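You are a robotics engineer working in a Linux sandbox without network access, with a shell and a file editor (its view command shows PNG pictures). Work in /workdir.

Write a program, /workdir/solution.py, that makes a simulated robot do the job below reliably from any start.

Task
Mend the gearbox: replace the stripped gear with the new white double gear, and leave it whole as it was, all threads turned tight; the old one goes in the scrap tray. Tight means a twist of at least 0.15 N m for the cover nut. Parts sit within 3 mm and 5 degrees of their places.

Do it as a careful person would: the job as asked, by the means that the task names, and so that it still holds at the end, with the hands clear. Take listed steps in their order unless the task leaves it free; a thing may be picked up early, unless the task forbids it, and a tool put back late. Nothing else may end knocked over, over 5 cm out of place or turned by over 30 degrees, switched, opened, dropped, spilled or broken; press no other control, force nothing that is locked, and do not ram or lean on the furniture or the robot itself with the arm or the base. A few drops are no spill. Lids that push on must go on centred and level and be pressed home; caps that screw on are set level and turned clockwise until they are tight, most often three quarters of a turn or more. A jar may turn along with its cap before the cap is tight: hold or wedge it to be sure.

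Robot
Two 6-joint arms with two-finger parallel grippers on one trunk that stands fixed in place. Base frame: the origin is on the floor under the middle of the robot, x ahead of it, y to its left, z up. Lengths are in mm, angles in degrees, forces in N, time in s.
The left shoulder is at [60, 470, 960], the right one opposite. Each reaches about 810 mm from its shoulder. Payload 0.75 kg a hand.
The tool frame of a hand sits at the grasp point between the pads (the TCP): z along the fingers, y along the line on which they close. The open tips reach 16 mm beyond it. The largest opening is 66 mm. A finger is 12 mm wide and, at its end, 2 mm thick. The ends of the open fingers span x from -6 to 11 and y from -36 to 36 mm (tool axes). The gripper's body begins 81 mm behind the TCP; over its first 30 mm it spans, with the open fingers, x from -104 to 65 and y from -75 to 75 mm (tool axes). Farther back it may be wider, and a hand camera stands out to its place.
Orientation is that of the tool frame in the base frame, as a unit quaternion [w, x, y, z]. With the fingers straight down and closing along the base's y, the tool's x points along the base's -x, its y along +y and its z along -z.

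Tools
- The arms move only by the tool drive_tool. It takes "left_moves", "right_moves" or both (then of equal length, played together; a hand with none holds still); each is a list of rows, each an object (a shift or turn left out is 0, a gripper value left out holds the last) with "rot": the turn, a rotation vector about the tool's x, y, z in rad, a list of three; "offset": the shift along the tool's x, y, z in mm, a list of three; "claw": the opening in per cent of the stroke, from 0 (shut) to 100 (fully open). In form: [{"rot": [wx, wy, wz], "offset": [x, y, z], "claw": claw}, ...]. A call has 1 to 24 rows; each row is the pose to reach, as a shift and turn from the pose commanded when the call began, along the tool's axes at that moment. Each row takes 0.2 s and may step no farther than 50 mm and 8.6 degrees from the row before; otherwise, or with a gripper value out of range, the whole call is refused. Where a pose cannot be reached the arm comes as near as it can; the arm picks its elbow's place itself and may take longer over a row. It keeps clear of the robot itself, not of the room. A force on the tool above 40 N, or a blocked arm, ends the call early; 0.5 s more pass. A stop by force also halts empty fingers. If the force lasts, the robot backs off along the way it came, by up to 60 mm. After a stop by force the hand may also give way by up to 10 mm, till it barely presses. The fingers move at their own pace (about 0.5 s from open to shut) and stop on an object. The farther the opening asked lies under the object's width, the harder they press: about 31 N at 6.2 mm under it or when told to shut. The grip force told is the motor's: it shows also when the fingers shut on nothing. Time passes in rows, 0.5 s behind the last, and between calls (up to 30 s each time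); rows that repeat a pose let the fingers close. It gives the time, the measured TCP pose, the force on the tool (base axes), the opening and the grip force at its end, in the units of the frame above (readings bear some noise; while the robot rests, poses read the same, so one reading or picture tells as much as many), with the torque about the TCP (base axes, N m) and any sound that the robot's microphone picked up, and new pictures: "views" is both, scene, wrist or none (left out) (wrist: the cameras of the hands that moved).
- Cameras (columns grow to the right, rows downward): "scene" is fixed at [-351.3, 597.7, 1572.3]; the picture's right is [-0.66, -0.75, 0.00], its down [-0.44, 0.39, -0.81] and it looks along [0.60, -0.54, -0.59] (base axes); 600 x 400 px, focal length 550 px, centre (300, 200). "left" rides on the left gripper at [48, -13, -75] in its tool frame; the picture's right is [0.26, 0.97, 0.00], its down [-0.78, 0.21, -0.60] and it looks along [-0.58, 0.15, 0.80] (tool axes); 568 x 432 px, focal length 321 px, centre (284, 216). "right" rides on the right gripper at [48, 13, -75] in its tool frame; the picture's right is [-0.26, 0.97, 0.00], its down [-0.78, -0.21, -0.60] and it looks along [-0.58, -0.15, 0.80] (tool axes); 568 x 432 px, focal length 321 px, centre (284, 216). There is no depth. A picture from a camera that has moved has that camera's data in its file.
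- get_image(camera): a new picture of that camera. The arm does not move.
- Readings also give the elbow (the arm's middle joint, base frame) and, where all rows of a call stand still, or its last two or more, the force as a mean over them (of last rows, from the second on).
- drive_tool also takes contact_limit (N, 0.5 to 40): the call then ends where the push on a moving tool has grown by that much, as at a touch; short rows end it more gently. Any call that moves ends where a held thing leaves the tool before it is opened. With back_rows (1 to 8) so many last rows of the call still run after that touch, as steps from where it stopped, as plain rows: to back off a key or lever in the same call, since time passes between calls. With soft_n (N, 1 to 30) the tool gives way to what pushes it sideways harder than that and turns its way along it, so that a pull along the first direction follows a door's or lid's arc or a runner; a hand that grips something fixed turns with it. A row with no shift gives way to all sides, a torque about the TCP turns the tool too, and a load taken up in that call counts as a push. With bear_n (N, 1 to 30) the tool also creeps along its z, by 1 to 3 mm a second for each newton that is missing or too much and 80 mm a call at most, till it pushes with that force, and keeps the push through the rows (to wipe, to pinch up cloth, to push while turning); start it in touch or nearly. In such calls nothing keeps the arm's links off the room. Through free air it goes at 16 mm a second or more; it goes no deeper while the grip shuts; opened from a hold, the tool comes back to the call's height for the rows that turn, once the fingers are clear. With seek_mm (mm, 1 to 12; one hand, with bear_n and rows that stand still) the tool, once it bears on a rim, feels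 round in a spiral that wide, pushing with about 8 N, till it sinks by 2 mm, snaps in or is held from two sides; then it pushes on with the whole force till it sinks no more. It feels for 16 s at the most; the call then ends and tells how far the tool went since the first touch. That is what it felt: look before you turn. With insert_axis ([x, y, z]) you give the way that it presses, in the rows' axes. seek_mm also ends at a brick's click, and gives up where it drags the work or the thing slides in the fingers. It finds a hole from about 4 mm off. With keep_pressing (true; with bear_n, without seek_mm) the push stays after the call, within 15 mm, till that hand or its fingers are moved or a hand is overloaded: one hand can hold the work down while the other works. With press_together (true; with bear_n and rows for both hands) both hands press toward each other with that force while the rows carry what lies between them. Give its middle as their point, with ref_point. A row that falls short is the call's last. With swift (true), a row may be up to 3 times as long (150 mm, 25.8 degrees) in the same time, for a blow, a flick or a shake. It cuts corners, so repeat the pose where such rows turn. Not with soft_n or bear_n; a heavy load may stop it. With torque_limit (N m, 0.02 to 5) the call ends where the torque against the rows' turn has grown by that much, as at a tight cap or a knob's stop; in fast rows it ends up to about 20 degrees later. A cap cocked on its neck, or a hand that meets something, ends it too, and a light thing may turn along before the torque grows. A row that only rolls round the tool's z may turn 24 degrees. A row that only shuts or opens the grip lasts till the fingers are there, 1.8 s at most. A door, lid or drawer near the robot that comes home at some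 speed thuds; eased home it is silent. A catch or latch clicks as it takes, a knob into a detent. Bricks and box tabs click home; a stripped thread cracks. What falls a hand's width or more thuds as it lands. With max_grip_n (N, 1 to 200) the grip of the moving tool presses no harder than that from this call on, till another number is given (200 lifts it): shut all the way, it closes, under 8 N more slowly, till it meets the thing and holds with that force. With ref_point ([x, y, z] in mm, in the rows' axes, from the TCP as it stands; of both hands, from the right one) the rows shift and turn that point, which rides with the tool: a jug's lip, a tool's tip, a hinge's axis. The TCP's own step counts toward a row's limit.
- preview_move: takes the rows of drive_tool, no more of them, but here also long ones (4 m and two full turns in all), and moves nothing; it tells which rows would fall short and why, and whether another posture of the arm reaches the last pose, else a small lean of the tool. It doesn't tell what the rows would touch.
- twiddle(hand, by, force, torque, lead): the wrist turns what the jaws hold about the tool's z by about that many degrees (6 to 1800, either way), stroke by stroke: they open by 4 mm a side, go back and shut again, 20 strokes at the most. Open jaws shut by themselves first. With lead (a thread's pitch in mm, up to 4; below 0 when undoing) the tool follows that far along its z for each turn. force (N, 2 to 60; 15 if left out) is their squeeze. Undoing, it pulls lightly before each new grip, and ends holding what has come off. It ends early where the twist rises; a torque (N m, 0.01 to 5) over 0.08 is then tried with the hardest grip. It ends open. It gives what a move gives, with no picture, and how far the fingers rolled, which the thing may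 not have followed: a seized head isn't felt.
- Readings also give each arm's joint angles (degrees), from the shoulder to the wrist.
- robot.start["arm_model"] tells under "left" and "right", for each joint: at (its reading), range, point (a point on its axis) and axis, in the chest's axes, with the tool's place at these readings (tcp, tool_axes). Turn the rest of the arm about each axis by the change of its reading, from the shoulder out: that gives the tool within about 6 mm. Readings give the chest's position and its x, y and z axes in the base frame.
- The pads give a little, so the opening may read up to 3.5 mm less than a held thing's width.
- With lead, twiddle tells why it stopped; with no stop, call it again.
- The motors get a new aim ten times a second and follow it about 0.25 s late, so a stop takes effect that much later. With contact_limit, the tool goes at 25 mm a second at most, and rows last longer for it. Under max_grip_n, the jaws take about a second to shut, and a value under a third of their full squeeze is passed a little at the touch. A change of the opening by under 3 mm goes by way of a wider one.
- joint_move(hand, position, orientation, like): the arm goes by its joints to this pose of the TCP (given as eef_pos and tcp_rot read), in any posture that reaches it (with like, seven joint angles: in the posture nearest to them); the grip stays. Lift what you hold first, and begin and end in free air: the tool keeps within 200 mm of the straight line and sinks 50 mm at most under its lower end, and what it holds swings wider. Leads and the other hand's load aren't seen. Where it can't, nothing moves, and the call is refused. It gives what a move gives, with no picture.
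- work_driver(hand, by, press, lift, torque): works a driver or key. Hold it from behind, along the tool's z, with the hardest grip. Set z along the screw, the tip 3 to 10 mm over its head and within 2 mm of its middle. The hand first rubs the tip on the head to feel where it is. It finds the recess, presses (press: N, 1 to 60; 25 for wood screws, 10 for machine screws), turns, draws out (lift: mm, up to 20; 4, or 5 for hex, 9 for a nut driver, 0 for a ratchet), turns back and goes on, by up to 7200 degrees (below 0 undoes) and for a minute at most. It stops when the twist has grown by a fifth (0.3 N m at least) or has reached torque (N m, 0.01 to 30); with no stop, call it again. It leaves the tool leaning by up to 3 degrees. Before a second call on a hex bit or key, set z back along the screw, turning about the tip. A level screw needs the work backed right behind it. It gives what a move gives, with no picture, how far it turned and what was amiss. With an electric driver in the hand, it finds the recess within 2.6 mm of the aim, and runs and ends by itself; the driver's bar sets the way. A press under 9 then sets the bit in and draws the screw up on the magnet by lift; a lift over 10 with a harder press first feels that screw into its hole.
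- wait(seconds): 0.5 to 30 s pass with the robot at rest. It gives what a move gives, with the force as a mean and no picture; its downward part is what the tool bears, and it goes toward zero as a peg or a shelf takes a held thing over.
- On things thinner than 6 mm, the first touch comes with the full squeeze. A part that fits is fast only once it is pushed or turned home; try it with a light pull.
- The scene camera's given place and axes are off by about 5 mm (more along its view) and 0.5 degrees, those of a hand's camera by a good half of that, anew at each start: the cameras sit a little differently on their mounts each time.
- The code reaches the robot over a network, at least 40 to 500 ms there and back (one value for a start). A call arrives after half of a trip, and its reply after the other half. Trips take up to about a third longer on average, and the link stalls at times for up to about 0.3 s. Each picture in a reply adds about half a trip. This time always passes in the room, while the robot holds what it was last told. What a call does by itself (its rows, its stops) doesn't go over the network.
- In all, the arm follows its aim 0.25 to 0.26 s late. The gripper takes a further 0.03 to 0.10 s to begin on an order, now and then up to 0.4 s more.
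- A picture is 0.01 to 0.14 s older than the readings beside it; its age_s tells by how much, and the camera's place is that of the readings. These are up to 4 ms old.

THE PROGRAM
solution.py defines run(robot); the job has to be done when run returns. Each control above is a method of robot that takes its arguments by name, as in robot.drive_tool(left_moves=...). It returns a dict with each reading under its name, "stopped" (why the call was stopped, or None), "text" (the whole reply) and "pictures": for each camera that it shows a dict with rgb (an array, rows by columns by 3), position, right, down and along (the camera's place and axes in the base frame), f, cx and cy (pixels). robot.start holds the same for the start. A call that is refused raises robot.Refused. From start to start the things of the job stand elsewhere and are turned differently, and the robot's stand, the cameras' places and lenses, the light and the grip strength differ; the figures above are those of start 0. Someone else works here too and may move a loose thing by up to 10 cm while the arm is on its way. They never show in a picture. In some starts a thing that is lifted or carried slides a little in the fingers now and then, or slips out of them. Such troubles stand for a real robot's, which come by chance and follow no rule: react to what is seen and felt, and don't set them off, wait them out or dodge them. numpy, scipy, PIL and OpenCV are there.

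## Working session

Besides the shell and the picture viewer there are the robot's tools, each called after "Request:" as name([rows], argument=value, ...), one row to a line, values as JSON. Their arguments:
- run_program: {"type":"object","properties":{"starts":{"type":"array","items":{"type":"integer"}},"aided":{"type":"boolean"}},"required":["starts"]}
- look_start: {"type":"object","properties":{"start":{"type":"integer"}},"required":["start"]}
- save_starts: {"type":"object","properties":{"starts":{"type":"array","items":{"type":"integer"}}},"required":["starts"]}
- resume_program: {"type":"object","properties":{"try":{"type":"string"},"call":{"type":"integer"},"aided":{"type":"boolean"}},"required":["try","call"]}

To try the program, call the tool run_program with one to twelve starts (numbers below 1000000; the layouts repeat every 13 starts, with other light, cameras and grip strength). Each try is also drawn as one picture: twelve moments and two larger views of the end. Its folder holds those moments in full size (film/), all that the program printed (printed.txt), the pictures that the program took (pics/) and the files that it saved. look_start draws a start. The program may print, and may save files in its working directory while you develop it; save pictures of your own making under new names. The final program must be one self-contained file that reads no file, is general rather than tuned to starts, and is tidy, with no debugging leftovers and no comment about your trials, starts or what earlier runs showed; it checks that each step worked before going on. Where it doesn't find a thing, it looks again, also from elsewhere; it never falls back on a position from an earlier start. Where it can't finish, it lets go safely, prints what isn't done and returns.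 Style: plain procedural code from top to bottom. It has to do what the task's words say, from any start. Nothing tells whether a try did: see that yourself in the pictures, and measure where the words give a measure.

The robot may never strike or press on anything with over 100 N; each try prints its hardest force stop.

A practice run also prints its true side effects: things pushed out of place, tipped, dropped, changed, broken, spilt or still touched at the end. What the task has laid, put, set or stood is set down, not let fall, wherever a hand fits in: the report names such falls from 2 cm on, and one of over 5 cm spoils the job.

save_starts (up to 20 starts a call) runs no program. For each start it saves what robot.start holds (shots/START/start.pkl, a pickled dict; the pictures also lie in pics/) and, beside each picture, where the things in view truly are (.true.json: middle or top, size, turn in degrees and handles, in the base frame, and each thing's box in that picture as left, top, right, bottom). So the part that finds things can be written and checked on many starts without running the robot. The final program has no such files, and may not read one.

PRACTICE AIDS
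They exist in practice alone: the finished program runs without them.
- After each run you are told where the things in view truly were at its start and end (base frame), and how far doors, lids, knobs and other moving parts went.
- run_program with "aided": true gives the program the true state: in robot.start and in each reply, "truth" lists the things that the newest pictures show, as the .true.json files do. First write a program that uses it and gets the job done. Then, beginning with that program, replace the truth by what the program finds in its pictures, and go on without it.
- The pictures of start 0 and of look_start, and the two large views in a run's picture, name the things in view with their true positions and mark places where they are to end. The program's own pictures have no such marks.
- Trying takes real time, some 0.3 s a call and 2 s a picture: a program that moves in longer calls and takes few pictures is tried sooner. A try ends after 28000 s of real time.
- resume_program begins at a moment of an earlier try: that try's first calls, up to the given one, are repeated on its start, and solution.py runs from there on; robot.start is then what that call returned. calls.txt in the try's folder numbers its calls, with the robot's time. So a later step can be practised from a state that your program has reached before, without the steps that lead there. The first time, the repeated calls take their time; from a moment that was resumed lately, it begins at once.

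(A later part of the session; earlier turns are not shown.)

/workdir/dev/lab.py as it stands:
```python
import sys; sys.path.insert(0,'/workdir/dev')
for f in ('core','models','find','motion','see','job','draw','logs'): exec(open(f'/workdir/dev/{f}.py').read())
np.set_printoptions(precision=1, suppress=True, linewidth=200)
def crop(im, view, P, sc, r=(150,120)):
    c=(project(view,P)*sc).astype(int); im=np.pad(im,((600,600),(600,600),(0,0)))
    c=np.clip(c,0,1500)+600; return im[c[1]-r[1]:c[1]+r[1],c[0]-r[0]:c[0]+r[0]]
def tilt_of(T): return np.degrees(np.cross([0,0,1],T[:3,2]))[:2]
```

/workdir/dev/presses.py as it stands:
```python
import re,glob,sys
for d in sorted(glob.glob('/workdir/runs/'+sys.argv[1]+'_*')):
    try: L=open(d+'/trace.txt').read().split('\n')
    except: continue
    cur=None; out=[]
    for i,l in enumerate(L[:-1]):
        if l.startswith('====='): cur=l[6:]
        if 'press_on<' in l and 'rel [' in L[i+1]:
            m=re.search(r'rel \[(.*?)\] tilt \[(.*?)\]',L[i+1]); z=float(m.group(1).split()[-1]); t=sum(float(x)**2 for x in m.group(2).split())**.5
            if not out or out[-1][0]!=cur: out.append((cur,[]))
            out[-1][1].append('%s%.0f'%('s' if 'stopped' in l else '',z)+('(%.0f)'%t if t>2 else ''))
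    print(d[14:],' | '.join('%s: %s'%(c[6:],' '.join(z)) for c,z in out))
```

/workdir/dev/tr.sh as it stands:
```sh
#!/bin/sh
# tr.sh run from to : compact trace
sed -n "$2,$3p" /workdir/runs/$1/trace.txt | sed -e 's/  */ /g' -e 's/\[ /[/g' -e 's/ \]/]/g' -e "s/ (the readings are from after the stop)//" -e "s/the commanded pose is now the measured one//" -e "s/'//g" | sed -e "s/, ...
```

```bash
cd /workdir; dev/tr.sh 017_start35 239 376 210
```

```text
===== remove blue gear
197 t=301 l travel<come_down [382.8 81.2 862.6] off [4. 2.5 6.7] F [0.9, -0.7, 2.4] 0.02 w 32.8 0.0 roll -1.1 
 #198 gearbox [371.1 109.3 764.9] -76.5 [ge 0.86] T(366 112 769 y-77 t0) 
199 t=303 l lower<come_down [381.7 75.7 827.7] off [5.3 2.3 5.9] F [2.3, -2.2, 2.8] 0.01 w 32.8 0.0 roll -1.9 
 #200 gearbox [371.3 109. 764.9] -76.7 [ge 0.80] T(366 112 769 y-77 t0) 
201 t=304 l lower<come_down [378.6 75.9 805.1] off [3.4 2.6 4.5] F [1.4, -2.0, 3.4] 0.01 w 32.8 0.0 roll -2.4 
202 t=305 l relax<come_down [378.4 75.9 803.9] off [1. 5.3 -8.1] F [2.6, -3.6, 0.7] 0.01 w 32.8 0.1 roll -2.6 
 #203 gearbox [371.5 109.3 764.5] -76.8 [ge 0.75] T(366 112 769 y-77 t0) 
204 t=307 l lift<lower [377.7 76.6 827.5] off [-2. 8.8 -21.5] F [-1.6, 1.1, -4.2] -0.06 w 32.8 0.1 roll -2.7 
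205 t=308 l lower<settle [379.3 73.9 807.3] off [2.1 0.6 5.7] F [1.6, -0.5, 2.5] 0.04 w 32.8 0.2 roll -2.9 
206 t=309 l relax<settle [379.5 74.2 807.] off [0.1 3.6 -6.1] F [0.8, -1.9, -0.1] 0.02 w 32.8 0.0 roll -2.9 
207 t=310 l nudge<settle [380. 74.8 806.8] off [-0.6 2.6 -6.4] F [3.7, -3.9, -0.7] 0.01 w 32.8 0.0 roll -2.9 
 settled True [2.2 -0. 2.2] -> [0.6 1.1 -0.7] slant 0.3 swing -0.2
208 t=311 l set_claw<shut_on [381.2 75.8 806.8] off [0.6 3.6 -6.4] F [2.5, -5.1, -1.1] -0.01 w 17.0 33.1 roll -2.8 
!!!!! Once more: the blue gear slipped out of the hand []
----- recover blue gear [378.7 79.5 720.]
210 t=314 l lift<recover [382.1 75.7 852.] off [0. 0. 0.] F [1.7, -2.3, 1.3] -0.02 w 0.0 25.4 roll -2.7 stopped in row 3 (left hand): the held thing left the tool 
211 t=316 l travel<view_from_above [373.9 79.1 862.2] off [-0.9 -0.8 5.3] F [1.9, -2.0, 1.9] 0.0 w 66.0 0.0 roll -1.8 
 #212 gearbox [370.9 109.3 764.8] -76.5 [ge 0.72] T(365 112 769 y-77 t0) 
 fitted [blue gear, stripped gear] {left nut: 6.0, right nut: 6.0, blue gear: np.float64(9.847408974300834)} [bl 0.79, bl 0.79, bl 0.80, bl 0.80, bl 0.79, bl 0.79, bl 0.16, bl 0.20]
 truth frame 365 112 769 y-77 t0; inion 355 154 772 y-77 t0; gear 502 -66 737 y22 t0; gear 373 81 799 y-80 t2; cover 454 438 724 y26 t0; r nut 405 294 727 y-74 t0; r nut 466 325 727 y-67 t0; gear 365 118 783 y-
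213 t=318 l travel<come_down [379.9 75.2 872.1] off [-1.2 -1.5 6.2] F [2.4, -2.5, 2.7] 0.01 w 33.0 0.0 roll -1.9 
 #214 gearbox [370.7 109.4 765.] -76.4 [bl 0.20, ge 0.71] T(365 112 769 y-77 t0) 
215 t=319 l lower<come_down [381.1 75.7 838.5] off [-0.2 -1.8 6.2] F [1.0, -1.9, 2.9] 0.01 w 33.0 0.0 roll -2.1 
 #216 gearbox [371.1 109.6 764.6] -76.7 [ge 0.69] T(365 112 769 y-77 t0) 
217 t=321 l lower<come_down [380.4 76.9 815.3] off [-0.2 -1. 5.4] F [1.5, -1.9, 2.2] -0.01 w 33.0 0.1 roll -2.2 
218 t=322 l relax<come_down [380.9 76.9 814.8] off [-1.8 1.5 -6.5] F [3.4, -2.9, 0.3] 0.0 w 33.0 0.1 roll -2.2 
 #219 gearbox [371.5 109.2 764.4] -76.9 [ge 0.65] T(365 112 769 y-77 t0) 
220 t=323 l set_claw<shut_on [380.5 76.7 814.5] off [-2.2 1.3 -6.8] F [4.9, -6.8, 4.3] 0.02 w 17.0 32.8 roll -2.1 
221 t=325 l lift<take_off [380.6 76.9 844.7] off [-4.3 4.2 -22.4] F [-0.3, 0.5, -3.9] 0.01 w 17.0 33.2 roll -2.0 
 #222 take_off gearbox d [0. -0.2 0.2] tilt [-0.3 -0.1] in tool [31.1 12.7 80.1] slack 0.0 [bl 0.85, ge 0.88] T(365 112 769 y-77 t0) 
 #222 gearbox [371.2 109.3 764.7] -76.5 [ge 0.87] T(365 112 769 y-77 t0) grip [2.4 0.1 28.1] rel [-0.5 0.8 40.3] tilt [-0.2 1.4] H(373 81 829 y-81 t2)
223 t=329 l travel<park [521. 367. 780.6] off [-0.8 -3.7 2.9] F [1.7, 0.1, 2.6] -0.01 w 17.0 33.2 roll -2.5 
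225 t=332 l touch_down<park [517.3 369.3 747.5] off [0. 0. 0.] F [-3.2, 0.9, -0.7] 0.01 w 17.0 33.2 roll -2.8 stopped in row 9 (left hand): the force on the tool changed by as much as was asked; the commanded p
226 t=332 l relax<let_go [516.8 369.9 747.6] off [-3.9 1.3 -7.6] F [0.0, -0.3, -2.5] 0.02 w 17.0 32.8 roll -2.8 
227 t=334 l set_claw<let_go [516.1 370.2 748.1] off [-4.6 1.6 -7.1] F [-1.9, 1.7, -2.2] 0.0 w 33.0 0.1 roll -2.8 
228 t=335 l lift<let_go [520.2 369.6 789.4] off [-6. 2.2 -14.3] F [-1.1, 1.2, -4.6] 0.03 w 33.0 0.1 roll -2.7 
 #229 blue gear [514.6 369.9 720.3] -7.9 [bl 0.84, bl 0.81] T(513 376 732 y-42 t0) 
 truth frame 365 112 769 y-77 t0; inion 355 154 772 y-77 t0; gear 502 -66 737 y22 t0; gear 513 376 732 y-42 t0; cover 454 438 724 y26 t0; r nut 405 294 727 y-74 t0; r nut 466 325 727 y-67 t0; gear 365 118 783 y
===== scrap stripped gear
230 t=339 l travel<come_down [375.9 118. 867.1] off [3.4 1.4 8.6] F [1.5, -0.8, 2.7] 0.01 w 33.0 0.1 roll -2.6 
 #231 gearbox [371.3 109.5 765.8] -76.5 [ge 0.89] T(365 112 769 y-77 t0) 
232 t=341 l lower<come_down [373.8 112.2 828.2] off [5.3 0.5 7.4] F [2.0, -0.2, 2.9] -0.03 w 33.0 0.0 roll -2.7 
 #233 gearbox [370.9 109.6 765.3] -76.8 [ge 0.82] T(365 112 769 y-77 t0) 
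234 t=342 l lower<come_down [369.6 112.5 807.2] off [3.4 -0.2 7.7] F [0.8, -2.1, 2.6] -0.01 w 33.0 0.0 roll -2.4 
235 t=343 l relax<come_down [369.7 112.4 806.3] off [1.2 2.4 -3.9] F [0.9, -1.5, 0.8] 0.02 w 33.0 0.2 roll -2.4 
 #236 gearbox [370.7 109.5 765.] -76.9 [ge 0.83] T(365 112 769 y-77 t0) 
237 t=344 l set_claw<shut_on [370.9 113.6 806.2] off [2.4 3.6 -4.] F [2.6, -1.0, -1.3] 0.01 w 17.0 33.2 roll -2.3 
238 t=346 l lift<take_off [371. 113.4 858.5] off [0.1 6.2 -17.1] F [-0.9, 1.6, -5.3] 0.0 w 17.0 32.5 roll -2.0 
 #239 take_off gearbox d [-0. -0.2 0.] tilt [-0.3 -0.1] in tool [-2.3 -1.9 93.4] slack 0.0 [st 0.75, ge 0.97] T(365 112 769 y-77 t0) 
 #239 gearbox [370.5 109.5 764.9] -76.7 [ge 0.97] T(365 112 769 y-77 t0) grip [2.2 0.1 40.6] rel [0.5 0.2 52.4] tilt [-0.2 -0.2] H(365 117 836 y-75 t0)
240 t=350 l travel<view_from_above [556.9 283. 900.3] off [4.1 -2. 8.4] F [1.5, -0.4, 2.4] -0.02 w 17.0 33.1 roll 11.5 
 #241 tray [522. 158. 716.3] 176.2 [st 0.73, tr 0.92] T(518 169 734 y176 t0) grip [2.2 0.1 40.8] H(553 289 877 y-60 t0)
242 t=352 l travel<scrap [523.6 160.3 802.5] off [3.9 1.5 6.1] F [2.1, -2.1, 2.4] 0.03 w 17.0 33.2 roll -1.0 
244 t=354 l touch_down<scrap [520.3 162. 782.8] off [0. 0. 0.] F [-5.4, 3.7, -1.6] 0.02 w 17.0 33.4 roll -1.3 stopped in row 5 (left hand): the force on the tool changed by as much as was asked; the commanded p
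245 t=357 l touch_down<scrap [525. 156.3 763.9] off [0. 0. 0.] F [3.9, -2.7, -0.2] 0.0 w 17.0 33.3 roll -1.6 stopped in row 7 (left hand): the force on the tool changed by as much as was asked; the commanded po
246 t=358 l relax<let_go [523.4 157. 764.] off [-3.5 2. -6.4] F [5.0, -3.9, -1.4] -0.02 w 17.0 33.0 roll -1.6 
247 t=359 l set_claw<let_go [523.3 156.8 764.1] off [-3.6 1.8 -6.3] F [0.0, 0.4, -0.1] 0.01 w 33.0 0.0 roll -1.6 
248 t=361 l lift<let_go [522.9 155.5 801.5] off [-8.2 3.3 -19.5] F [-0.4, 1.0, -3.9] -0.01 w 33.0 0.0 roll -1.4 
249 t=363 l travel<view_from_above [487.5 176.1 892.3] off [-3.2 1.1 0.5] F [6.8, -4.0, 1.4] -0.03 w 66.0 0.0 roll -1.1 
 #250 tray [520.6 166.1 718.6] 176.1 [st 0.78, tr 0.69] T(518 169 734 y176 t0) 
 #251 stripped gear [522.1 158.5 722.7] -39.5 [st 0.80] T(519 162 741 y-61 t0) 
 truth frame 365 112 769 y-77 t0; inion 355 154 772 y-78 t0; gear 502 -66 737 y22 t0; gear 513 376 732 y-42 t0; cover 454 438 724 y26 t0; r nut 405 294 727 y-74 t0; r nut 466 325 727 y-67 t0; gear 519 162 741 y
===== refit white gear
252 t=368 l travel<retire [272.1 397.1 1008.1] off [-1.4 -1.3 8.6] F [4.2, -1.5, 3.1] -0.04 w 66.0 0.1 roll -20.3 
253 t=372 r travel<come_down [488.8 -82.8 823.1] off [-1. 2.7 11.7] F [1.3, 1.6, 2.5] 0.01 w 33.0 0.1 roll 3.3 
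 #254 white gear [509. -68.9 721.1] 2.4 [wh 0.90] T(502 -66 737 y22 t0) 
255 t=373 r lower<come_down [498. -75.6 778.5] off [-4.1 3. 5.7] F [-5.3, -4.7, 2.8] 0.01 w 33.0 0.2 roll 3.4 
 #256 white gear [509.4 -69.4 720.9] 2.3 [wh 0.93] T(502 -66 737 y22 t0) 
257 t=374 r lower<come_down [508.7 -71.4 765.1] off [-3.7 2. 6.6] F [-5.7, -4.6, 3.0] 0.01 w 33.0 0.1 roll 3.3 
258 t=375 r relax<come_down [510.7 -69.6 766.9] off [-4.9 0.9 -5.1] F [-3.6, -3.5, -0.1] -0.03 w 33.0 0.1 roll 3.3 
 #259 white gear [509.5 -69.5 721.2] 2.3 [wh 0.93] T(502 -66 737 y22 t0) 
260 t=376 r sink<settle [512. -68.3 768.] off [-0.4 5.2 9.6] F [0.9, -0.4, 1.8] 0.01 w 33.0 0.1 roll 3.2 
261 t=377 r sink<settle [510.4 -70.2 762.3] off [-1.3 3.9 6.7] F [-5.1, -4.3, 2.1] 0.06 w 33.0 0.0 roll 3.2 
262 t=378 r relax<sink [510.8 -70.8 762.] off [-4.2 0.3 -7.2] F [2.5, 1.9, -2.1] -0.02 w 33.0 0.0 roll 3.2 
263 t=380 r lift<lower [512.7 -70.5 787.5] off [-5.9 -2.7 -22.4] F [0.2, 0.7, -4.1] -0.02 w 33.0 0.0 roll 3.6 
264 t=381 r lower<settle [512.6 -69.4 767.5] off [0.6 3.2 9.8] F [-2.2, -0.9, 2.0] -0.02 w 33.0 0.1 roll 3.2 
265 t=382 r relax<settle [510.8 -72.3 762.6] off [-4.5 -2.7 -8.8] F [6.0, 4.6, -1.7] -0.04 w 33.0 0.1 roll 3.7 
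266 t=383 r nudge<settle [508.5 -70.1 762.5] off [-4.4 -2.4 -8.6] F [1.0, 2.1, -0.4] 0.0 w 33.0 0.0 roll 2.3 
 settled True [-2.4 -0.9 -2.4] -> [-0.2 -0.4 2.] slant 0.7 swing -0.1
267 t=384 r set_claw<shut_on [507.9 -69.7 762.7] off [-5. -2. -8.4] F [-1.2, -1.2, -1.5] 0.02 w 16.8 32.8 roll 2.1 
268 t=386 r lift<pick_up [509.6 -68.3 790.7] off [-5.9 -3. -22.3] F [1.3, 1.1, -4.1] -0.02 w 16.8 32.9 roll 2.0 
270 t=389 r travel<come_down [367.1 111.8 887.4] off [-0.6 0.7 2.4] F [-5.4, -13.1, -1.3] -0.04 w 16.8 33.2 roll 21.8 
 #271 gearbox [371.6 109.1 765.2] -75.2 [wh 0.90, ge 0.79] T(365 112 769 y-77 t0) grip [15.7 -0.2 38.3] rel [2.4 -2.9 80.2] tilt [-0.5 -1.3] H(362 115 863 y26 t1)
272 t=390 r lower<come_down [366.1 114.4 860.7] off [-3.6 1.2 -8.] F [3.4, 8.9, 0.2] 0.01 w 16.8 32.5 roll 22.4 
 #273 gearbox [371.8 108.9 765.4] -75.2 [wh 0.88, ge 0.81] T(365 112 769 y-77 t0) grip [15.7 -0.2 38.2] rel [-1.4 -3.1 53.3] tilt [-0.1 -0.3] H(361 117 836 y26 t0)
274 t=393 r lift<lower [369.2 115.6 892.3] off [-2.2 -1. -24.1] F [-0.4, -2.6, -3.6] 0.03 w 16.8 32.6 roll 22.3 
275 t=394 r lower<come_down [371.7 115.7 871.1] off [-1.3 3.2 9.8] F [-2.5, -2.9, 1.6] -0.04 w 16.8 33.5 roll 23.1 
276 t=395 r relax<come_down [372.9 116. 874.3] off [-1.1 1.7 -1.9] F [2.9, 5.9, 1.3] -0.04 w 16.8 33.1 roll 22.9 
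 #277 gearbox [371.3 108.8 765.6] -75.2 [wh 0.91, ge 0.82] T(365 112 769 y-77 t0) grip [15.7 -0.2 38.2] rel [-2.3 5. 66.8] tilt [0.8 1.4] H(368 120 849 y26 t2)
278 t=397 r lower<settle [371.5 113.3 851.1] off [1.2 2.9 7.5] F [-0.8, -1.2, 1.4] 0.01 w 16.8 33.2 roll 22.9 
279 t=398 r relax<settle [371.3 113.2 851.7] off [-0.1 0.6 -6.8] F [-0.4, -2.7, -0.4] 0.0 w 16.8 33.4 roll 22.9 
280 t=399 r nudge<settle [369.3 113.2 849.3] off [0.1 -0. -8.7] F [1.5, 4.5, 0.8] -0.02 w 16.8 32.9 roll 22.5 
281 t=400 r lift<lower [368.5 111.9 871.3] off [-1.7 -3.4 -29.7] F [-0.1, 0.1, -3.7] 0.03 w 16.8 33.6 roll 22.2 
282 t=402 r lower<settle [369.3 112.3 853.2] off [1.6 1.5 7.3] F [1.4, 3.6, 2.1] -0.03 w 16.8 32.7 roll 23.0 
283 t=403 r relax<settle [368.8 111.8 852.] off [0. -1.1 -8.8] F [1.5, 3.9, 0.3] 0.0 w 16.8 32.6 roll 23.0 
284 t=404 r nudge<settle [368.8 112.2 852.3] off [0.1 -2.4 -9.1] F [-2.7, -5.8, -1.1] -0.05 w 16.8 32.6 roll 22.9 
285 t=405 r nudge<settle [368.7 115.4 853.8] off [0. -0.4 -8.] F [1.0, 5.5, 0.5] -0.03 w 16.8 33.6 roll 22.7 
286 t=406 r nudge<settle [368.6 115.4 853.4] off [-0.5 1.1 -8.] F [3.8, 8.5, -0.5] -0.01 w 16.8 33.2 roll 22.7 
287 t=406 r nudge<settle [368.9 113.7 853.7] off [-0.6 1.1 -7.3] F [-0.7, -1.6, -0.5] 0.05 w 16.8 32.9 roll 22.7 
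 settled True [-4. -2.4 -20.9] -> [0. -0.1 -0.3] slant 0.3 swing -0.4
 #288 gearbox [371.4 109.2 765.4] -75.2 [wh 0.90, ge 0.81] T(365 112 769 y-77 t0) grip [15.7 -0.2 38.2] rel [0.3 -0. 46.4] tilt [0.3 0.] H(364 117 829 y26 t0)
289 t=408 r work_home<put_on [368.9 112.5 849.6] off [0.4 1.9 3.1] F [-6.1, -11.4, 0.4] -0.01 w 16.8 32.8 roll 23.1 
290 t=412 r press_on<work_home [369.9 114.6 819.3] off [1.4 4. 12.6] F [-5.0, -10.8, 7.5] 0.03 w 16.8 32.7 roll 24.0 
 #291 gearbox [371.9 109.4 765.4] -75.1 [wh 0.90, ge 0.76] T(365 112 769 y-77 t0) grip [16. 0.1 37.9] rel [-0.3 0.1 12.1] tilt [-0.5 0.3] H(364 118 795 y27 t1)
292 t=416 r press_on<work_home [371.7 116.3 818.4] off [3.2 5.7 12.7] F [4.6, 9.4, 8.3] -0.08 w 17.0 33.1 roll 24.7 
 #293 gearbox [372. 109.1 765.3] -75.0 [wh 0.89, ge 0.78] T(365 112 769 y-77 t0) grip [18.3 0.2 36.3] rel [-0.6 0.2 11.8] tilt [0.7 1.1] H(364 117 795 y18 t1)
294 t=418 r free_gear<work_home [371.3 116.4 823.2] off [-0.5 -0.7 -18.] F [-0.3, -2.6, -4.0] 0.0 w 17.0 33.2 roll 24.2 
295 t=418 r nudge<free_gear [371.3 116.5 823.7] off [-1. -0.5 -17.7] F [1.6, 3.3, -2.9] 0.0 w 17.0 33.0 roll 24.0 
296 t=419 r free_gear<work_home [371.1 116.6 822.7] off [-1.1 -0.5 -18.7] F [8.3, 15.7, -2.6] -0.01 w 17.0 33.5 roll 17.7 
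297 t=420 r free_gear<work_home [371.1 116.4 822.4] off [1.2 3.9 6.9] F [3.4, 5.6, 1.7] 0.0 w 17.0 33.1 roll 17.7 
298 t=424 r press_on<work_home [373. 118.1 819.] off [3.1 5.6 12.7] F [2.0, 1.6, 6.3] -0.05 w 16.4 33.5 roll 18.4 
 #299 gearbox [371.8 109.1 765.6] -75.1 [wh 0.89, ge 0.76] T(365 112 769 y-77 t0) grip [20.7 0.1 35.1] rel [-0.6 0.4 12.2] tilt [-0. 0.6] H(364 118 795 y10 t1)
300 t=426 r free_gear<work_home [372.2 117.8 822.6] off [-1. -1.2 -19.3] F [4.7, 10.8, -2.9] 0.04 w 16.4 32.9 roll 18.0 
301 t=426 r nudge<free_gear [372.1 117.5 824.2] off [-1.5 -1.4 -17.8] F [0.0, -0.2, -3.8] 0.0 w 16.4 33.0 roll 17.9 
302 t=427 r free_gear<work_home [372.1 117.7 824.] off [-1.3 -1.4 -18.] F [7.5, 13.2, -2.5] -0.03 w 16.4 32.9 roll 10.9 
303 t=428 r free_gear<work_home [372.6 117.6 825.6] off [1.5 2.9 8.8] F [-0.1, -1.7, 1.7] -0.05 w 16.4 33.6 roll 10.8 
304 t=432 r press_on<work_home [373.9 119.3 818.8] off [2.8 4.6 12.7] F [2.8, 4.2, 8.6] -0.11 w 16.6 33.3 roll 11.3 
 #305 gearbox [372.3 109. 765.2] -75.0 [wh 0.91, ge 0.76] T(365 112 769 y-77 t0) grip [22.3 0.2 34.4] rel [-0.5 0. 12.3] tilt [-0.2 0.6] H(364 118 795 y6 t1)
306 t=434 r free_gear<work_home [373.7 118.9 820.9] off [-0.7 -2.3 -20.9] F [0.2, -1.1, -3.7] 0.03 w 16.6 32.7 roll 10.6 
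307 t=434 r nudge<free_gear [373.7 119. 822.1] off [-0.8 -2.3 -19.8] F [3.4, 5.7, -3.5] -0.01 w 16.6 33.5 roll 10.6 
308 t=435 r free_gear<work_home [373.2 119.8 822.6] off [-1. -1.8 -19.3] F [7.2, 10.3, -1.8] 0.0 w 16.6 33.1 roll 3.9 
309 t=436 r free_gear<work_home [373.5 119.5 821.5] off [1.7 2.5 6.1] F [5.7, 5.4, 0.9] 0.04 w 16.6 32.8 roll 3.2 
310 t=440 r press_on<work_home [376.1 123.5 819.] off [4.3 6.5 12.8] F [-3.0, -10.7, 5.4] -0.03 w 14.0 33.4 roll 4.3 
 #311 gearbox [372.7 108.9 765.5] -75.1 [wh 0.86, ge 0.75] T(365 112 769 y-77 t0) grip [27.7 -0.1 31.5] rel [-0.6 -0.3 12.1] tilt [-0.3 0.6] H(364 118 795 y16 t1)
312 t=442 r free_gear<work_home [375.8 123.4 819.2] off [0.6 -0.1 -23.] F [5.9, 10.7, -4.1] 0.0 w 14.0 32.9 roll 4.1 
313 t=442 r nudge<free_gear [375.7 123.3 819.3] off [0.1 -0.1 -23.] F [8.9, 16.7, -3.6] 0.0 w 14.0 33.0 roll 4.1 
314 t=443 r free_gear<work_home [374.2 123.4 819.9] off [-0.6 -0.4 -22.4] F [2.2, 2.2, -5.8] -0.01 w 14.0 32.8 roll -3.7 
315 t=444 r free_gear<work_home [374.7 123.6 820.1] off [2.5 5. 7.3] F [0.3, -0.8, -0.7] 0.01 w 14.0 32.9 roll -3.8 
316 t=448 r press_on<work_home [376. 124.9 816.4] off [3.8 6.3 12.8] F [1.4, 2.4, 5.0] 0.03 w 13.2 33.2 roll -4.5 
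 #317 gearbox [372.5 108.9 765.8] -75.3 [wh 0.87, ge 0.77] T(365 112 769 y-77 t0) grip [29.3 0.2 30.3] rel [-0.2 -0.2 9.4] tilt [-0.6 1.1] H(364 117 792 y31 t1)
318 t=452 r press_on<work_home [375.8 125.8 807.5] off [3.6 7.2 12.8] F [1.4, -0.8, 2.7] -0.02 w 12.0 33.0 roll -4.1 
 #319 gearbox [372.7 108.5 765.6] -75.4 [wh 0.79, ge 0.72] T(365 112 769 y-77 t0) grip [30.5 -0.6 29.6] rel [-0.1 -0.7 0.7] tilt [0.2 0.2] H(364 117 784 y33 t0)
320 t=454 r relax<let_go [375.8 125.8 807.6] off [1.4 2.9 -7.9] F [6.0, 10.8, -1.7] -0.01 w 12.0 33.4 roll -4.0 
321 t=455 r set_claw<let_go [375.5 125.1 806.3] off [1.1 2.2 -9.2] F [5.6, 8.9, -1.3] 0.0 w 33.2 0.2 roll -4.0 
322 t=456 r lift<let_go [375.1 125.6 840.4] off [-0.8 -0.4 -27.4] F [-0.1, -0.6, -3.9] 0.01 w 33.2 0.0 roll -3.8 
 #323 gearbox [372.8 108.7 765.3] -75.5 [ge 0.84] T(365 112 769 y-77 t0) 
 truth frame 365 112 769 y-77 t0; inion 355 154 772 y-101 t0; gear 364 117 783 y33 t0; gear 513 376 732 y-42 t0; cover 454 438 724 y26 t0; r nut 405 294 727 y-74 t0; r nut 466 325 727 y-67 t0; gear 519 162 741 
```

```bash
cd /workdir; python dev/presses.py 017 | cut -c1-200; dev/tr.sh 017_start44 455 522 190
```

```text
017_start33 white gear: 12 12 0 | blue gear: 11 1 | cover: -1 | right nut: 8 7 | left nut: 7
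017_start34 white gear: 13 1 | blue gear: 10 0 | cover: -0 | right nut: 5 | left nut: 6
017_start35 white gear: 12 12 12 12 12 9 1 | blue gear: 10 1 | cover: -0 | right nut: 6 | left nut: 6
017_start36 white gear: 32(4) 27(3) 18 9 0 | blue gear: 1 | cover: 16 s-0 | right nut: 8 | left nut: 1
017_start37 white gear: 12 6 0 | blue gear: 10 1 | cover: -0 | right nut: 4 | left nut: 6
017_start38 white gear: 12 0 | blue gear: 10 0 | cover: -1 | right nut: 6 | left nut: 3
017_start39 white gear: 20 12 1 | blue gear: 28(6) s16(4) 11 -0 | cover: 9 2 | right nut: 6 | left nut: 8 8 5
017_start40 white gear: 13 1 | blue gear: 10 0 | cover: 15 s-1 | right nut: 6 | left nut: 5
017_start41 white gear: 12 1 | blue gear: 10 -0 | cover: -0 | right nut: 7 | left nut: 6
017_start42 white gear: 25(2) 1 | blue gear: 24 2 | cover: 1 | right nut: 6 | left nut: 6
017_start43 white gear: 41 s25(3) 3 0 | blue gear: 10 1 | cover: 8(4) 7(4) -0 | right nut: 7 | left nut: 8
017_start44 white gear: 31(3) 17 1 | blue gear: 30 s18(3) 12 6 1 | cover: 6 1 | right nut: 7 | left nut: 7
 #393 gearbox [412.7 9.7 765.2] -112.2 [ge 0.78] T(405 11 769 y-110 t0) 
 #393 new_grip right nut d [0.5 -0.1 -0.5] tilt [0. 0.1] in tool [0.5 -0.1 20.3] slack 0.0 [ri 0.73] T(378 -61 817 y151 t0) B(405 11 769 y-110 t0)
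394 t=573 r lift<lower [382. -63.9 841.4] off [-2.8 -4.3 -17.6] F [-1.1, -0.8, -4.4] 0.01 w 33.3 0.2 roll 40.2 
395 t=574 r lower<settle [385.3 -60. 824.9] off [2.2 2.6 14.] F [-0.9, -0.8, 11.4] 0.02 w 32.9 0.1 roll 39.8 
396 t=575 r relax<settle [385.3 -60. 824.9] off [1.4 1.6 9.5] F [0.4, -0.3, 10.6] 0.04 w 32.9 0.1 roll 39.8 
397 t=577 r lift<lower [383.1 -63.3 841.4] off [-3.1 -4.7 -17.7] F [-0.5, -0.7, -4.5] -0.03 w 33.3 0.2 roll 39.7 
398 t=578 r lower<settle [385.9 -60.2 825.2] off [2.8 2.4 14.3] F [0.3, 0.2, 10.4] 0.08 w 32.9 0.0 roll 39.7 
399 t=579 r relax<settle [385.9 -60.2 825.2] off [2. 1.4 9.5] F [0.3, -1.1, 7.5] 0.05 w 32.9 0.0 roll 39.7 
400 t=581 r lift<lower [384. -63.1 840.9] off [-2.2 -4.5 -18.2] F [-0.9, -1.1, -4.0] 0.02 w 33.3 0.1 roll 39.7 
401 t=582 r lower<settle [385.8 -59.9 825.1] off [2.7 2.7 14.2] F [1.2, 1.3, 13.1] 0.05 w 32.9 0.1 roll 39.7 
402 t=583 r relax<settle [385.8 -59.9 825.1] off [1.9 1.7 9.5] F [2.3, 1.1, 12.5] 0.03 w 32.9 0.1 roll 39.7 
403 t=584 r lift<lower [384.3 -62.8 840.] off [-1.9 -4.2 -19.1] F [-0.9, -0.2, -5.4] 0.02 w 33.3 0.0 roll 39.7 
404 t=586 r lower<settle [386.5 -59.2 825.1] off [3.4 3.4 14.2] F [0.5, 1.4, 12.7] 0.05 w 32.9 0.1 roll 39.6 
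405 t=587 r relax<settle [386.4 -59.3 825.2] off [2.5 2.3 9.6] F [-1.4, -3.6, 6.7] 0.0 w 33.3 0.1 roll 39.6 
406 t=588 r lift<lower [384.2 -62.9 841.6] off [-2. -4.3 -17.6] F [0.4, -0.2, -4.2] 0.02 w 33.3 0.1 roll 39.6 
407 t=590 r lower<settle [386.1 -59.8 825.2] off [3. 2.8 14.3] F [-0.7, 0.7, 13.2] 0.05 w 32.9 0.0 roll 39.6 
408 t=591 r relax<settle [386.1 -60. 825.3] off [2.2 1.6 9.6] F [-5.4, -7.6, 2.6] -0.02 w 33.3 0.1 roll 39.6 
409 t=592 r lift<lower [384.1 -62.5 840.] off [-2.1 -3.9 -19.1] F [-1.0, -0.7, -3.5] -0.01 w 33.3 0.0 roll 39.6 
410 t=594 r lower<settle [386.6 -58.9 825.2] off [3.5 3.7 14.3] F [-0.2, -0.5, 10.8] 0.04 w 32.9 0.1 roll 39.6 
411 t=594 r relax<settle [386.6 -58.9 825.2] off [2.7 2.7 9.5] F [-0.2, -1.0, 9.8] 0.03 w 32.9 0.0 roll 39.6 
412 t=596 r lift<lower [383.9 -62.9 840.9] off [-2.3 -4.3 -18.3] F [-0.5, -2.0, -4.4] 0.02 w 33.3 0.1 roll 39.6 
413 t=598 r lower<settle [386.5 -59.5 825.] off [3.4 3.1 14.1] F [1.3, 1.7, 13.9] 0.09 w 32.9 0.0 roll 39.6 
414 t=598 r relax<settle [386.4 -59.7 825.] off [2.5 1.9 9.5] F [-1.5, -3.7, 10.2] 0.02 w 32.9 0.1 roll 39.6 
415 t=600 r lift<lower [383.8 -63.2 840.9] off [-2.4 -4.6 -18.3] F [-0.6, -1.1, -2.7] -0.03 w 33.3 0.0 roll 39.6 
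416 t=601 r lower<settle [386.1 -59.9 825.2] off [3. 2.7 14.3] F [0.0, 0.7, 10.9] 0.06 w 32.9 0.0 roll 39.5 
417 t=602 r relax<settle [386. -60.1 825.3] off [2.1 1.5 9.6] F [-4.5, -6.1, 4.2] -0.01 w 33.3 0.0 roll 39.5 
418 t=604 r lift<lower [384.1 -63. 840.7] off [-2.1 -4.4 -18.4] F [-0.6, -1.5, -4.0] 0.02 w 33.3 0.1 roll 39.5 
419 t=605 r lower<settle [386.7 -59.4 825.1] off [3.6 3.2 14.2] F [-0.8, 0.2, 11.4] 0.04 w 32.9 0.0 roll 39.6 
420 t=606 r relax<settle [386.7 -59.4 825.1] off [2.8 2.2 9.5] F [-1.6, -2.3, 10.7] 0.02 w 32.9 0.2 roll 39.5 
421 t=608 r lift<lower [384.4 -62.8 840.8] off [-1.8 -4.2 -18.4] F [0.5, -0.4, -4.8] -0.03 w 33.3 0.0 roll 39.5 
422 t=609 r lower<settle [386.4 -59.7 825.1] off [3.3 2.9 14.2] F [1.0, 1.7, 13.5] 0.06 w 32.9 0.1 roll 39.5 
423 t=610 r relax<settle [386.4 -59.8 825.2] off [2.5 1.8 9.6] F [-4.1, -7.2, 3.9] 0.0 w 33.3 0.0 roll 39.5 
 settled False [2.7 0.1 2.7] -> [0.4 -0.6 7.] slant 0.2 swing -0.8
424 t=611 r relax<leave_nut [386.4 -59.8 825.2] off [2.5 1.8 9.5] F [-3.4, -6.1, 3.4] 0.02 w 33.3 0.0 roll 39.5 
425 t=612 r leave_nut<new_grip [387.9 -58.2 825.4] off [4. 3.4 9.7] F [-0.8, 0.2, 3.5] -0.04 w 33.7 0.6 roll 1.3 
426 t=614 r lift<leave_nut [383.6 -63.6 847.4] off [-2.7 -5.1 -18.1] F [-0.1, -1.4, -4.1] -0.02 w 33.3 0.2 roll 0.5 
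 #427 gearbox [413. 9.6 764.5] -112.1 [ge 0.79] T(405 11 769 y-110 t0) 
!!!!! Once more: the fingers are not round the right nut []
428 t=616 r travel<come_down [383.3 -61.9 874.5] off [2.2 0. 9.3] F [1.2, 2.3, 2.8] -0.02 w 33.3 0.0 roll -14.7 
 #429 gearbox [413. 9.9 764.2] -112.2 [ge 0.75] T(405 11 769 y-110 t0) 
430 t=617 r lower<come_down [385.1 -58.5 854.2] off [2.5 1. 10.3] F [-0.2, 0.9, 2.0] 0.02 w 33.3 0.1 roll -15.0 
 #431 gearbox [413. 9.9 764.] -112.2 [ge 0.82] T(405 11 769 y-110 t0) 
432 t=618 r lower<come_down [383.8 -56.5 832.] off [1.5 3.9 11.3] F [1.5, 2.1, 2.9] 0.0 w 33.3 0.0 roll -15.3 
433 t=619 r relax<come_down [383.7 -56.8 831.6] off [-0.4 1.2 -1.] F [0.0, -1.0, -1.4] 0.01 w 33.3 0.1 roll -15.3 
 #434 gearbox [412.9 10. 764.] -112.2 [ge 0.75] T(405 11 769 y-110 t0) 
435 t=622 r new_grip<tighten [384.1 -56.7 831.7] off [0. 1.3 -0.9] F [1.9, 3.6, 1.1] 0.02 w 33.3 0.0 roll -164.2 
 #436 gearbox [413.6 10.4 764.] -112.9 [ge 0.63] T(405 11 769 y-110 t0) 
 #436 new_grip right nut d [-0.2 0.3 0.6] tilt [0. -0.] in tool [-2.1 3. 22.5] slack 0.0 [ri 0.71] T(379 -61 817 y151 t0) B(405 11 769 y-110 t0)
437 t=623 r nudge<settle [384.5 -59.7 831.] off [1. 1.9 -1.5] F [1.8, 2.0, -0.3] -0.03 w 33.3 0.0 roll -164.6 
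438 t=624 r nudge<settle [383.3 -59.8 830.8] off [0.8 2.4 -1.7] F [2.3, 4.4, -0.2] 0.02 w 33.3 0.1 roll -164.7 
 settled True [-0.6 -3.6 -0.7] -> [0.2 -0.5 0.2] slant 0.4 swing -0.6
439 t=625 r set_claw<shut_on [383.5 -60.6 830.5] off [1. 1.6 -2.] F [3.8, 4.5, 0.0] 0.02 w 20.7 33.4 roll -164.7 
440 t=626 r tighten<refit [383. -60.4 830.5] off [0. 0. 0.] F [0.9, 2.0, -0.7] -0.2 w 20.4 33.0 roll -160.7 stopped in row 2 (right hand): the torque grew by the amount asked 
441 t=627 r new_grip<pull_tight [383.2 -60.3 830.6] off [0.2 0.1 0.1] F [-1.3, -2.5, -1.3] 0.02 w 33.3 0.0 roll -162.3 
 #442 gearbox [413.2 10.3 764.] -113.2 [ge 0.64] T(405 11 769 y-111 t0) 
 #442 new_grip right nut d [-0.1 0.3 0.5] tilt [-0. -0.] in tool [0.6 -0.2 21.5] slack 0.0 [ri 0.69] T(378 -60 817 y143 t0) B(405 11 769 y-111 t0)
443 t=628 r nudge<settle [382.1 -61.9 830.7] off [1.3 -0.4 0.2] F [-2.0, -1.5, 0.7] 0.01 w 33.3 0.1 roll -162.3 
444 t=629 r nudge<settle [381.1 -61.9 830.8] off [1.4 -0.9 0.3] F [-1.2, -2.8, 0.0] -0.01 w 33.3 0.0 roll -162.3 
 settled True [-2.2 -1.1 0.4] -> [-0.1 0.5 0.2] slant 1.2 swing 0.1
445 t=630 r set_claw<shut_on [381.1 -62. 830.8] off [1.4 -1. 0.3] F [-1.5, -2.9, 0.2] 0.02 w 20.4 33.5 roll -162.3 
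446 t=631 r press<pull_tight [381.2 -61.9 830.6] off [4.1 2.5 16.3] F [-7.0, -9.6, 8.6] 0.02 w 20.4 33.2 roll -162.4 
447 t=632 r pull_tight<tighten [381.1 -61.9 830.7] off [0. 0. 0.] F [-0.4, -0.4, 1.1] -0.24 w 20.4 33.0 roll -161.1 stopped in row 3 (right hand): the torque grew by the amount asked 
448 t=633 r press<pull_tight [381.3 -61.8 830.6] off [2.8 3.6 16.4] F [-0.9, -1.7, 12.6] -0.11 w 20.4 32.9 roll -161.5 
449 t=635 r pull_tight<tighten [381.4 -61.1 830.2] off [2.9 4.3 16.] F [-1.1, -3.4, 10.7] 0.45 w 20.4 33.5 roll -146.0 
450 t=636 r relax<leave_nut [381.5 -61.1 830.3] off [0.4 0.8 -0.4] F [5.1, 5.7, 5.9] 0.43 w 20.4 33.3 roll -145.5 
451 t=638 r leave_nut<tighten [379.8 -62.8 828.5] off [-1.3 -0.9 -2.2] F [-0.4, -0.9, -0.4] 0.05 w 32.6 0.0 roll 0.8 
452 t=640 r lift<leave_nut [379.3 -63.7 859.1] off [-3.6 -4.1 -19.] F [-0.6, -0.8, -3.2] 0.01 w 32.6 0.0 roll 1.4 
 #453 gearbox [412.6 9.3 764.6] -112.5 [ge 0.80] T(405 11 769 y-111 t0) 
```

```bash
cd /workdir; dev/tr.sh 017_start44 428 456 190; grep -n 'settled False' runs/017_*/trace.txt | cut -c1-160
```

```text
 #371 gearbox [414.3 10.6 763.5] -112.1 [ge 0.70] T(406 11 769 y-110 t0) 
 #371 new_grip right nut d [-0.3 0.5 0.9] tilt [-0. -0.] in tool [0.8 0.3 22.2] slack 2.4 [ri 0.73] T(380 -60 819 y-68 t0) B(406 11 769 y-110 t0)
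372 t=537 r set_claw<shut_on [385.7 -60.6 834.] off [-0.1 -1.5 8.] F [-2.5, -4.4, 0.3] -0.02 w 20.4 33.5 roll -164.3 
373 t=540 r tighten<refit [385.8 -60.6 833.4] off [-0. -1.5 7.4] F [-0.1, -1.6, -0.1] -0.02 w 20.4 33.0 roll 164.9 
374 t=544 r new_grip<tighten [386.5 -60.7 833.9] off [0.7 -1.6 7.9] F [0.3, -0.4, -1.5] 0.0 w 33.3 0.0 roll -163.3 
 #375 gearbox [414.1 10.8 763.7] -112.0 [ge 0.71] T(406 11 769 y-110 t0) 
 #375 new_grip right nut d [-0.3 0.4 0.8] tilt [-0. -0.] in tool [-0.1 -0.6 23.3] slack 1.5 [ri 0.71] T(380 -60 818 y-37 t0) B(406 11 769 y-110 t0)
376 t=545 r nudge<settle [385.6 -59.9 834.] off [1.1 -1.3 8.] F [1.5, 1.6, -0.6] -0.02 w 33.3 0.0 roll -164.2 
 settled True [-1.4 0.5 -2.3] -> [-0.5 -0.3 -2.4] slant 1.2 swing -0.6
377 t=546 r set_claw<shut_on [385.9 -60.3 834.] off [1.4 -1.7 8.] F [2.3, 0.5, 0.2] 0.01 w 20.4 33.0 roll -164.3 
378 t=552 r tighten<refit [385. -59.8 833.4] off [0.5 -1.2 7.4] F [1.5, 1.2, 0.3] 0.02 w 20.4 33.0 roll 165.0 
379 t=555 r new_grip<tighten [385.1 -59.8 833.5] off [0.6 -1.2 7.5] F [0.5, 1.3, -1.2] -0.02 w 33.3 0.0 roll -163.5 
 #380 gearbox [413.4 10.7 763.8] -112.3 [ge 0.71] T(405 11 769 y-110 t0) 
 #380 new_grip right nut d [-0.3 0.4 0.9] tilt [-0. -0.] in tool [0.2 0.2 24.] slack 0.5 [ri 0.70] T(379 -60 817 y-6 t0) B(405 11 769 y-110 t0)
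381 t=556 r nudge<settle [385. -59.9 833.7] off [1.6 -0.9 7.7] F [0.9, 1.0, -0.2] -0.02 w 33.3 0.2 roll -164.2 
382 t=557 r sink<settle [383.3 -60.3 832.4] off [2.2 1.8 20.5] F [2.0, 1.9, 1.4] 0.0 w 33.3 0.1 roll -164.2 
383 t=558 r sink<settle [382.5 -61.6 829.1] off [1.5 0.7 18.3] F [-4.7, -5.4, 1.1] -0.07 w 33.3 0.0 roll -164.4 
384 t=559 r relax<sink [382.7 -61.3 829.1] off [-0.2 -1.6 6.5] F [3.3, 4.3, -0.6] 0.03 w 33.3 0.1 roll -164.4 
385 t=561 r lift<lower [382.9 -61.3 853.3] off [-2.1 -4.4 -7.7] F [-1.1, -0.6, -4.8] -0.02 w 33.3 0.2 roll -164.4 
386 t=562 r lower<settle [386.9 -60.3 835.7] off [3.7 2.2 22.8] F [2.0, 1.9, 2.6] 0.01 w 33.3 0.1 roll -162.9 
387 t=563 r relax<settle [386.7 -59.5 835.2] off [1.6 0.5 10.5] F [1.8, 2.1, 1.5] 0.01 w 33.3 0.0 roll -162.6 
388 t=564 r sink<settle [385.4 -60.6 830.5] off [2.9 2.8 21.3] F [0.9, 2.0, 2.2] -0.04 w 33.3 0.1 roll -162.6 
389 t=565 r relax<sink [385.1 -61. 830.2] off [0.6 -0.2 9.2] F [-0.6, -0.7, -0.6] 0.02 w 33.3 0.0 roll -162.6 
 settled True [-1. -0.4 -2.4] -> [-1. 0.8 0.9] slant 0.1 swing 0.1
390 t=566 r set_claw<shut_on [384.2 -60.6 830.] off [-0.3 0.2 9.] F [0.0, 0.3, 0.0] 0.06 w 20.4 32.9 roll -162.6 
391 t=570 r tighten<refit [384.1 -60.5 829.5] off [0. 0. 0.] F [0.2, 0.6, -0.6] -0.14 w 20.4 33.3 roll 40.7 stopped in row 16 (right hand): the torque grew by the amount asked 
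392 t=571 r new_grip<pull_tight [384.1 -60.5 829.5] off [0. 0. 0.] F [-0.3, 0.7, 0.3] -0.03 w 33.3 0.1 roll 40.2 
 #393 gearbox [412.7 9.7 765.2] -112.2 [ge 0.78] T(405 11 769 y-110 t0) 
 #393 new_grip right nut d [0.5 -0.1 -0.5] tilt [0. 0.1] in tool [0.5 -0.1 20.3] slack 0.0 [ri 0.73] T(378 -61 817 y151 t0) B(405 11 769 y-110 t0)
runs/017_start39/trace.txt:392:      settled False [-12.3   7.7 -21. ] -> [-13.1   9.3 -21.1] slant 3.2 swing -0.5
runs/017_start39/trace.txt:414:      settled False [-13.1   9.3 -21.1] -> [-13.5   9.6 -21. ] slant 3.2 swing -0.9
runs/017_start39/trace.txt:436:      settled False [-13.4   9.6 -21.1] -> [-12.4   9.2 -21.3] slant 2.9 swing -0.5
runs/017_start44/trace.txt:487:      settled False [2.7 0.1 2.7] -> [ 0.4 -0.6  7. ] slant 0.2 swing -0.8
```

```bash
cd /workdir; cat dev/tight.py; python dev/tight.py 017 | cut -c1-200 | tail -30; grep -n 'pull_tight' runs/017_start41/trace.txt | sed -e 's/  */ /g' | cut -c1-170
```

```text
exec(open('/workdir/dev/lab.py').read())
import re,glob
for d in sorted(glob.glob('/workdir/runs/'+sys.argv[1]+'_*')):
    run=d.split('/')[-1]; start,LOG=load(run); L=open(d+'/trace.txt').read().split('\n')
    E={e[0]:e for e in LOG}
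    for i,l in enumerate(L):
        m=re.match(r'\s*(\d+) t=\d+ (.) pull_tight<',l)
        if not m or 'stopped' not in l: continue
        n=int(m.group(1)); hand={'l':'left','r':'right'}[m.group(2)]
        def rel(k):
            e=E[k]; P=read_pose(E[n][3],hand); nut=min(truth_of(e,'cover nut'),key=lambda t:np.hypot(*(np.array(t['centre'][:2])-P[:2,3]))); b=truth_of(e,'gearbox frame')[0]
            return nut['yaw']-b['yaw'],b['yaw']
        rl=lambda k:-side(hand)*E[k][3][hand+'_joint angles'][6]
        tq=lambda k:E[k][3][hand+'_torque'][2]
        a=max(k for k in E if k<n and E[k][1]=='get_image'); b=min(k for k in E if k>n and E[k][1]=='get_image')
        s=max(k for k in E if k<a and 'torque_limit' in E[k][2])
        try: r0,b0=rel(a); r1,b1=rel(b)
        except Exception: r0=b0=r1=b1=0
        print(run[4:],hand[0],'stroke stop %.0f tq %.2f | start %.0f stop +%.0f tq %.2f, pressed %.2f Fz %.0f, end +%.0f tq %.2f Fz %.0f grip %.0f w %.1f| nut turned %.0f box %.0f'%(rl(s),tq(s),rl(n-1),rl(n)-rl(n-1),tq(n),tq(n+1),E[n+1][3][hand+'_wrist_force'][2],rl(n+2)-rl(n-1),tq(n+2),E[n+2][3][hand+'_wrist_force'][2],E[n+2][3][hand+'_grasp_force'],E[n+2][3][hand+'_width'],-wrap(r1-r0),-(b1-b0)))
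start33 r stroke stop 38 tq -0.13 | start 38 stop +8 tq -0.11, pressed 0.02 Fz 29, end +24 tq 0.40 Fz 33 grip 33 w 20.6| nut turned 21 box -0
start33 r stroke stop 54 tq -0.10 | start 53 stop +7 tq -0.13, pressed -0.09 Fz 8, end +23 tq 0.35 Fz 10 grip 33 w 20.6| nut turned 18 box -0
start34 r stroke stop 38 tq -0.12 | start 37 stop +6 tq -0.09, pressed -0.04 Fz 10, end +21 tq 0.42 Fz 12 grip 30 w 20.5| nut turned 18 box -0
start34 l stroke stop 29 tq -0.19 | start 28 stop +2 tq -0.25, pressed -0.04 Fz 5, end +18 tq 0.36 Fz 6 grip 31 w 20.5| nut turned 13 box -0
start35 l stroke stop 58 tq -0.12 | start 58 stop +5 tq -0.12, pressed 0.01 Fz 16, end +22 tq 0.28 Fz 16 grip 33 w 20.6| nut turned 13 box -0
start35 l stroke stop 36 tq -0.21 | start 34 stop +5 tq -0.24, pressed -0.10 Fz 12, end +20 tq 0.30 Fz 11 grip 33 w 20.6| nut turned 13 box -0
start36 r stroke stop 22 tq -0.06 | start 22 stop +13 tq -0.16, pressed -0.09 Fz 10, end +29 tq 0.37 Fz 17 grip 33 w 20.6| nut turned 25 box -0
start36 l stroke stop 37 tq -0.12 | start 36 stop +7 tq -0.14, pressed -0.09 Fz 4, end +22 tq 0.33 Fz 4 grip 33 w 20.3| nut turned 18 box -0
start37 r stroke stop 45 tq -0.14 | start 45 stop +16 tq -0.04, pressed 0.02 Fz 24, end +32 tq 0.33 Fz 30 grip 25 w 20.9| nut turned 24 box -0
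start37 r stroke stop 40 tq -0.06 | start 39 stop +15 tq -0.02, pressed -0.10 Fz 7, end +31 tq 0.28 Fz 11 grip 25 w 20.5| nut turned 20 box -0
start38 r stroke stop 27 tq -0.22 | start 25 stop +2 tq -0.28, pressed -0.18 Fz 11, end +17 tq 0.40 Fz 7 grip 33 w 20.8| nut turned 8 box -0
start38 l stroke stop 16 tq -0.15 | start 16 stop +3 tq -0.15, pressed -0.05 Fz 17, end +18 tq 0.35 Fz 16 grip 33 w 20.6| nut turned 14 box -0
start39 r stroke stop 52 tq -0.10 | start 51 stop +12 tq -0.17, pressed -0.06 Fz 8, end +28 tq 0.39 Fz 14 grip 32 w 20.5| nut turned 21 box -0
start39 l stroke stop 28 tq -0.13 | start 28 stop +4 tq -0.17, pressed -0.04 Fz 11, end +19 tq 0.37 Fz 4 grip 33 w 20.5| nut turned 17 box -0
start40 r stroke stop 43 tq -0.16 | start 42 stop +2 tq -0.18, pressed -0.08 Fz 12, end +18 tq 0.25 Fz 13 grip 28 w 21.0| nut turned 7 box -0
start40 l stroke stop 34 tq -0.24 | start 33 stop +3 tq -0.24, pressed -0.04 Fz 12, end +19 tq 0.23 Fz 10 grip 28 w 21.0| nut turned 4 box -0
start41 r stroke stop 100 tq -0.14 | start 79 stop +6 tq -0.12, pressed -0.09 Fz 12, end +22 tq 0.14 Fz 7 grip 27 w 20.7| nut turned 4 box 1
start41 l stroke stop 41 tq -0.15 | start 41 stop +2 tq -0.19, pressed -0.06 Fz 10, end +18 tq 0.21 Fz 11 grip 27 w 21.1| nut turned 6 box -0
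start42 r stroke stop 31 tq -0.15 | start 30 stop +6 tq -0.22, pressed -0.10 Fz 7, end +21 tq 0.34 Fz 10 grip 30 w 20.5| nut turned 16 box -0
start42 l stroke stop 23 tq -0.13 | start 21 stop +14 tq -0.16, pressed -0.04 Fz 10, end +30 tq 0.22 Fz 8 grip 30 w 20.8| nut turned 16 box -0
start43 l stroke stop 34 tq -0.19 | start 33 stop +2 tq -0.21, pressed -0.02 Fz 6, end +17 tq 0.41 Fz 5 grip 33 w 20.5| nut turned 11 box 1
start43 l stroke stop 57 tq -0.11 | start 57 stop +6 tq -0.21, pressed -0.16 Fz 14, end +21 tq 0.32 Fz 16 grip 33 w 20.5| nut turned 14 box -0
start44 r stroke stop -161 tq -0.20 | start -162 stop +1 tq -0.24, pressed -0.11 Fz 13, end +16 tq 0.45 Fz 11 grip 34 w 20.4| nut turned 12 box -0
start44 l stroke stop 15 tq -0.12 | start 14 stop +6 tq -0.20, pressed -0.07 Fz 16, end +22 tq 0.38 Fz 17 grip 33 w 20.4| nut turned 18 box -0
501:431 t=710 r new_grip<pull_tight [412.4 -52.7 836.3] off [ 0.6 0.3 -0.4] F [1.4, 1.3, 0.2] -0.01 w 33.5 0.2 roll 79.7 
505:434 t=714 r press<pull_tight [412.5 -52.6 836.3] off [ 3.3 3.5 16.1] F [-6.8, -6.9, 7.2] 0.01 w 20.7 27.0 roll 79.4 
506:435 t=715 r pull_tight<tighten [412.4 -52.8 836.1] off [0. 0. 0.] F [-0.3, 1.1, 1.6] -0.12 w 21.1 26.5 roll 85.0 stopped in row 3 (right hand): the torque grew by the
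507:436 t=717 r press<pull_tight [412.4 -52.8 836.1] off [ 2.6 3. 16. ] F [0.2, 0.2, 11.8] -0.09 w 20.7 27.0 roll 84.7 
508:437 t=719 r pull_tight<tighten [412.1 -53.4 835.2] off [ 2.3 2.4 15.1] F [-3.1, -3.3, 6.8] 0.14 w 20.7 26.9 roll 101.3 
609:523 t=872 l new_grip<pull_tight [440. 110. 831.5] off [ 0. 0.1 -0.1] F [2.7, -2.2, 1.3] 0.0 w 32.4 0.1 roll 40.9 
615:527 t=876 l press<pull_tight [440.1 108.6 831.3] off [ 4.4 -1.7 16.6] F [-0.1, 1.3, 12.3] -0.05 w 20.7 27.1 roll 40.8 
616:528 t=878 l pull_tight<tighten [439.9 108.4 831.1] off [0. 0. 0.] F [-0.4, 0.1, 0.5] -0.19 w 20.7 27.3 roll 43.1 stopped in row 3 (left hand): the torque grew by the 
617:529 t=879 l press<pull_tight [440.1 108.4 831. ] off [ 3.4 -3.1 16.7] F [-6.9, 5.3, 10.2] -0.06 w 20.7 26.8 roll 42.6 
618:530 t=881 l pull_tight<tighten [439. 107.6 830.2] off [ 2.3 -3.9 15.9] F [-2.2, -0.2, 10.8] 0.21 w 21.1 26.9 roll 59.0 
```

```bash
cd /workdir; ls runs/017_start41; cat runs/017_start41/*.txt | grep -v '^ *[0-9#]' | grep -i -A12 'went\|moving' | head -30 | cut -c1-300
```

```text
calls.txt
film
film.png
log.pkl
pics
printed.txt
solution.py
trace.txt
```

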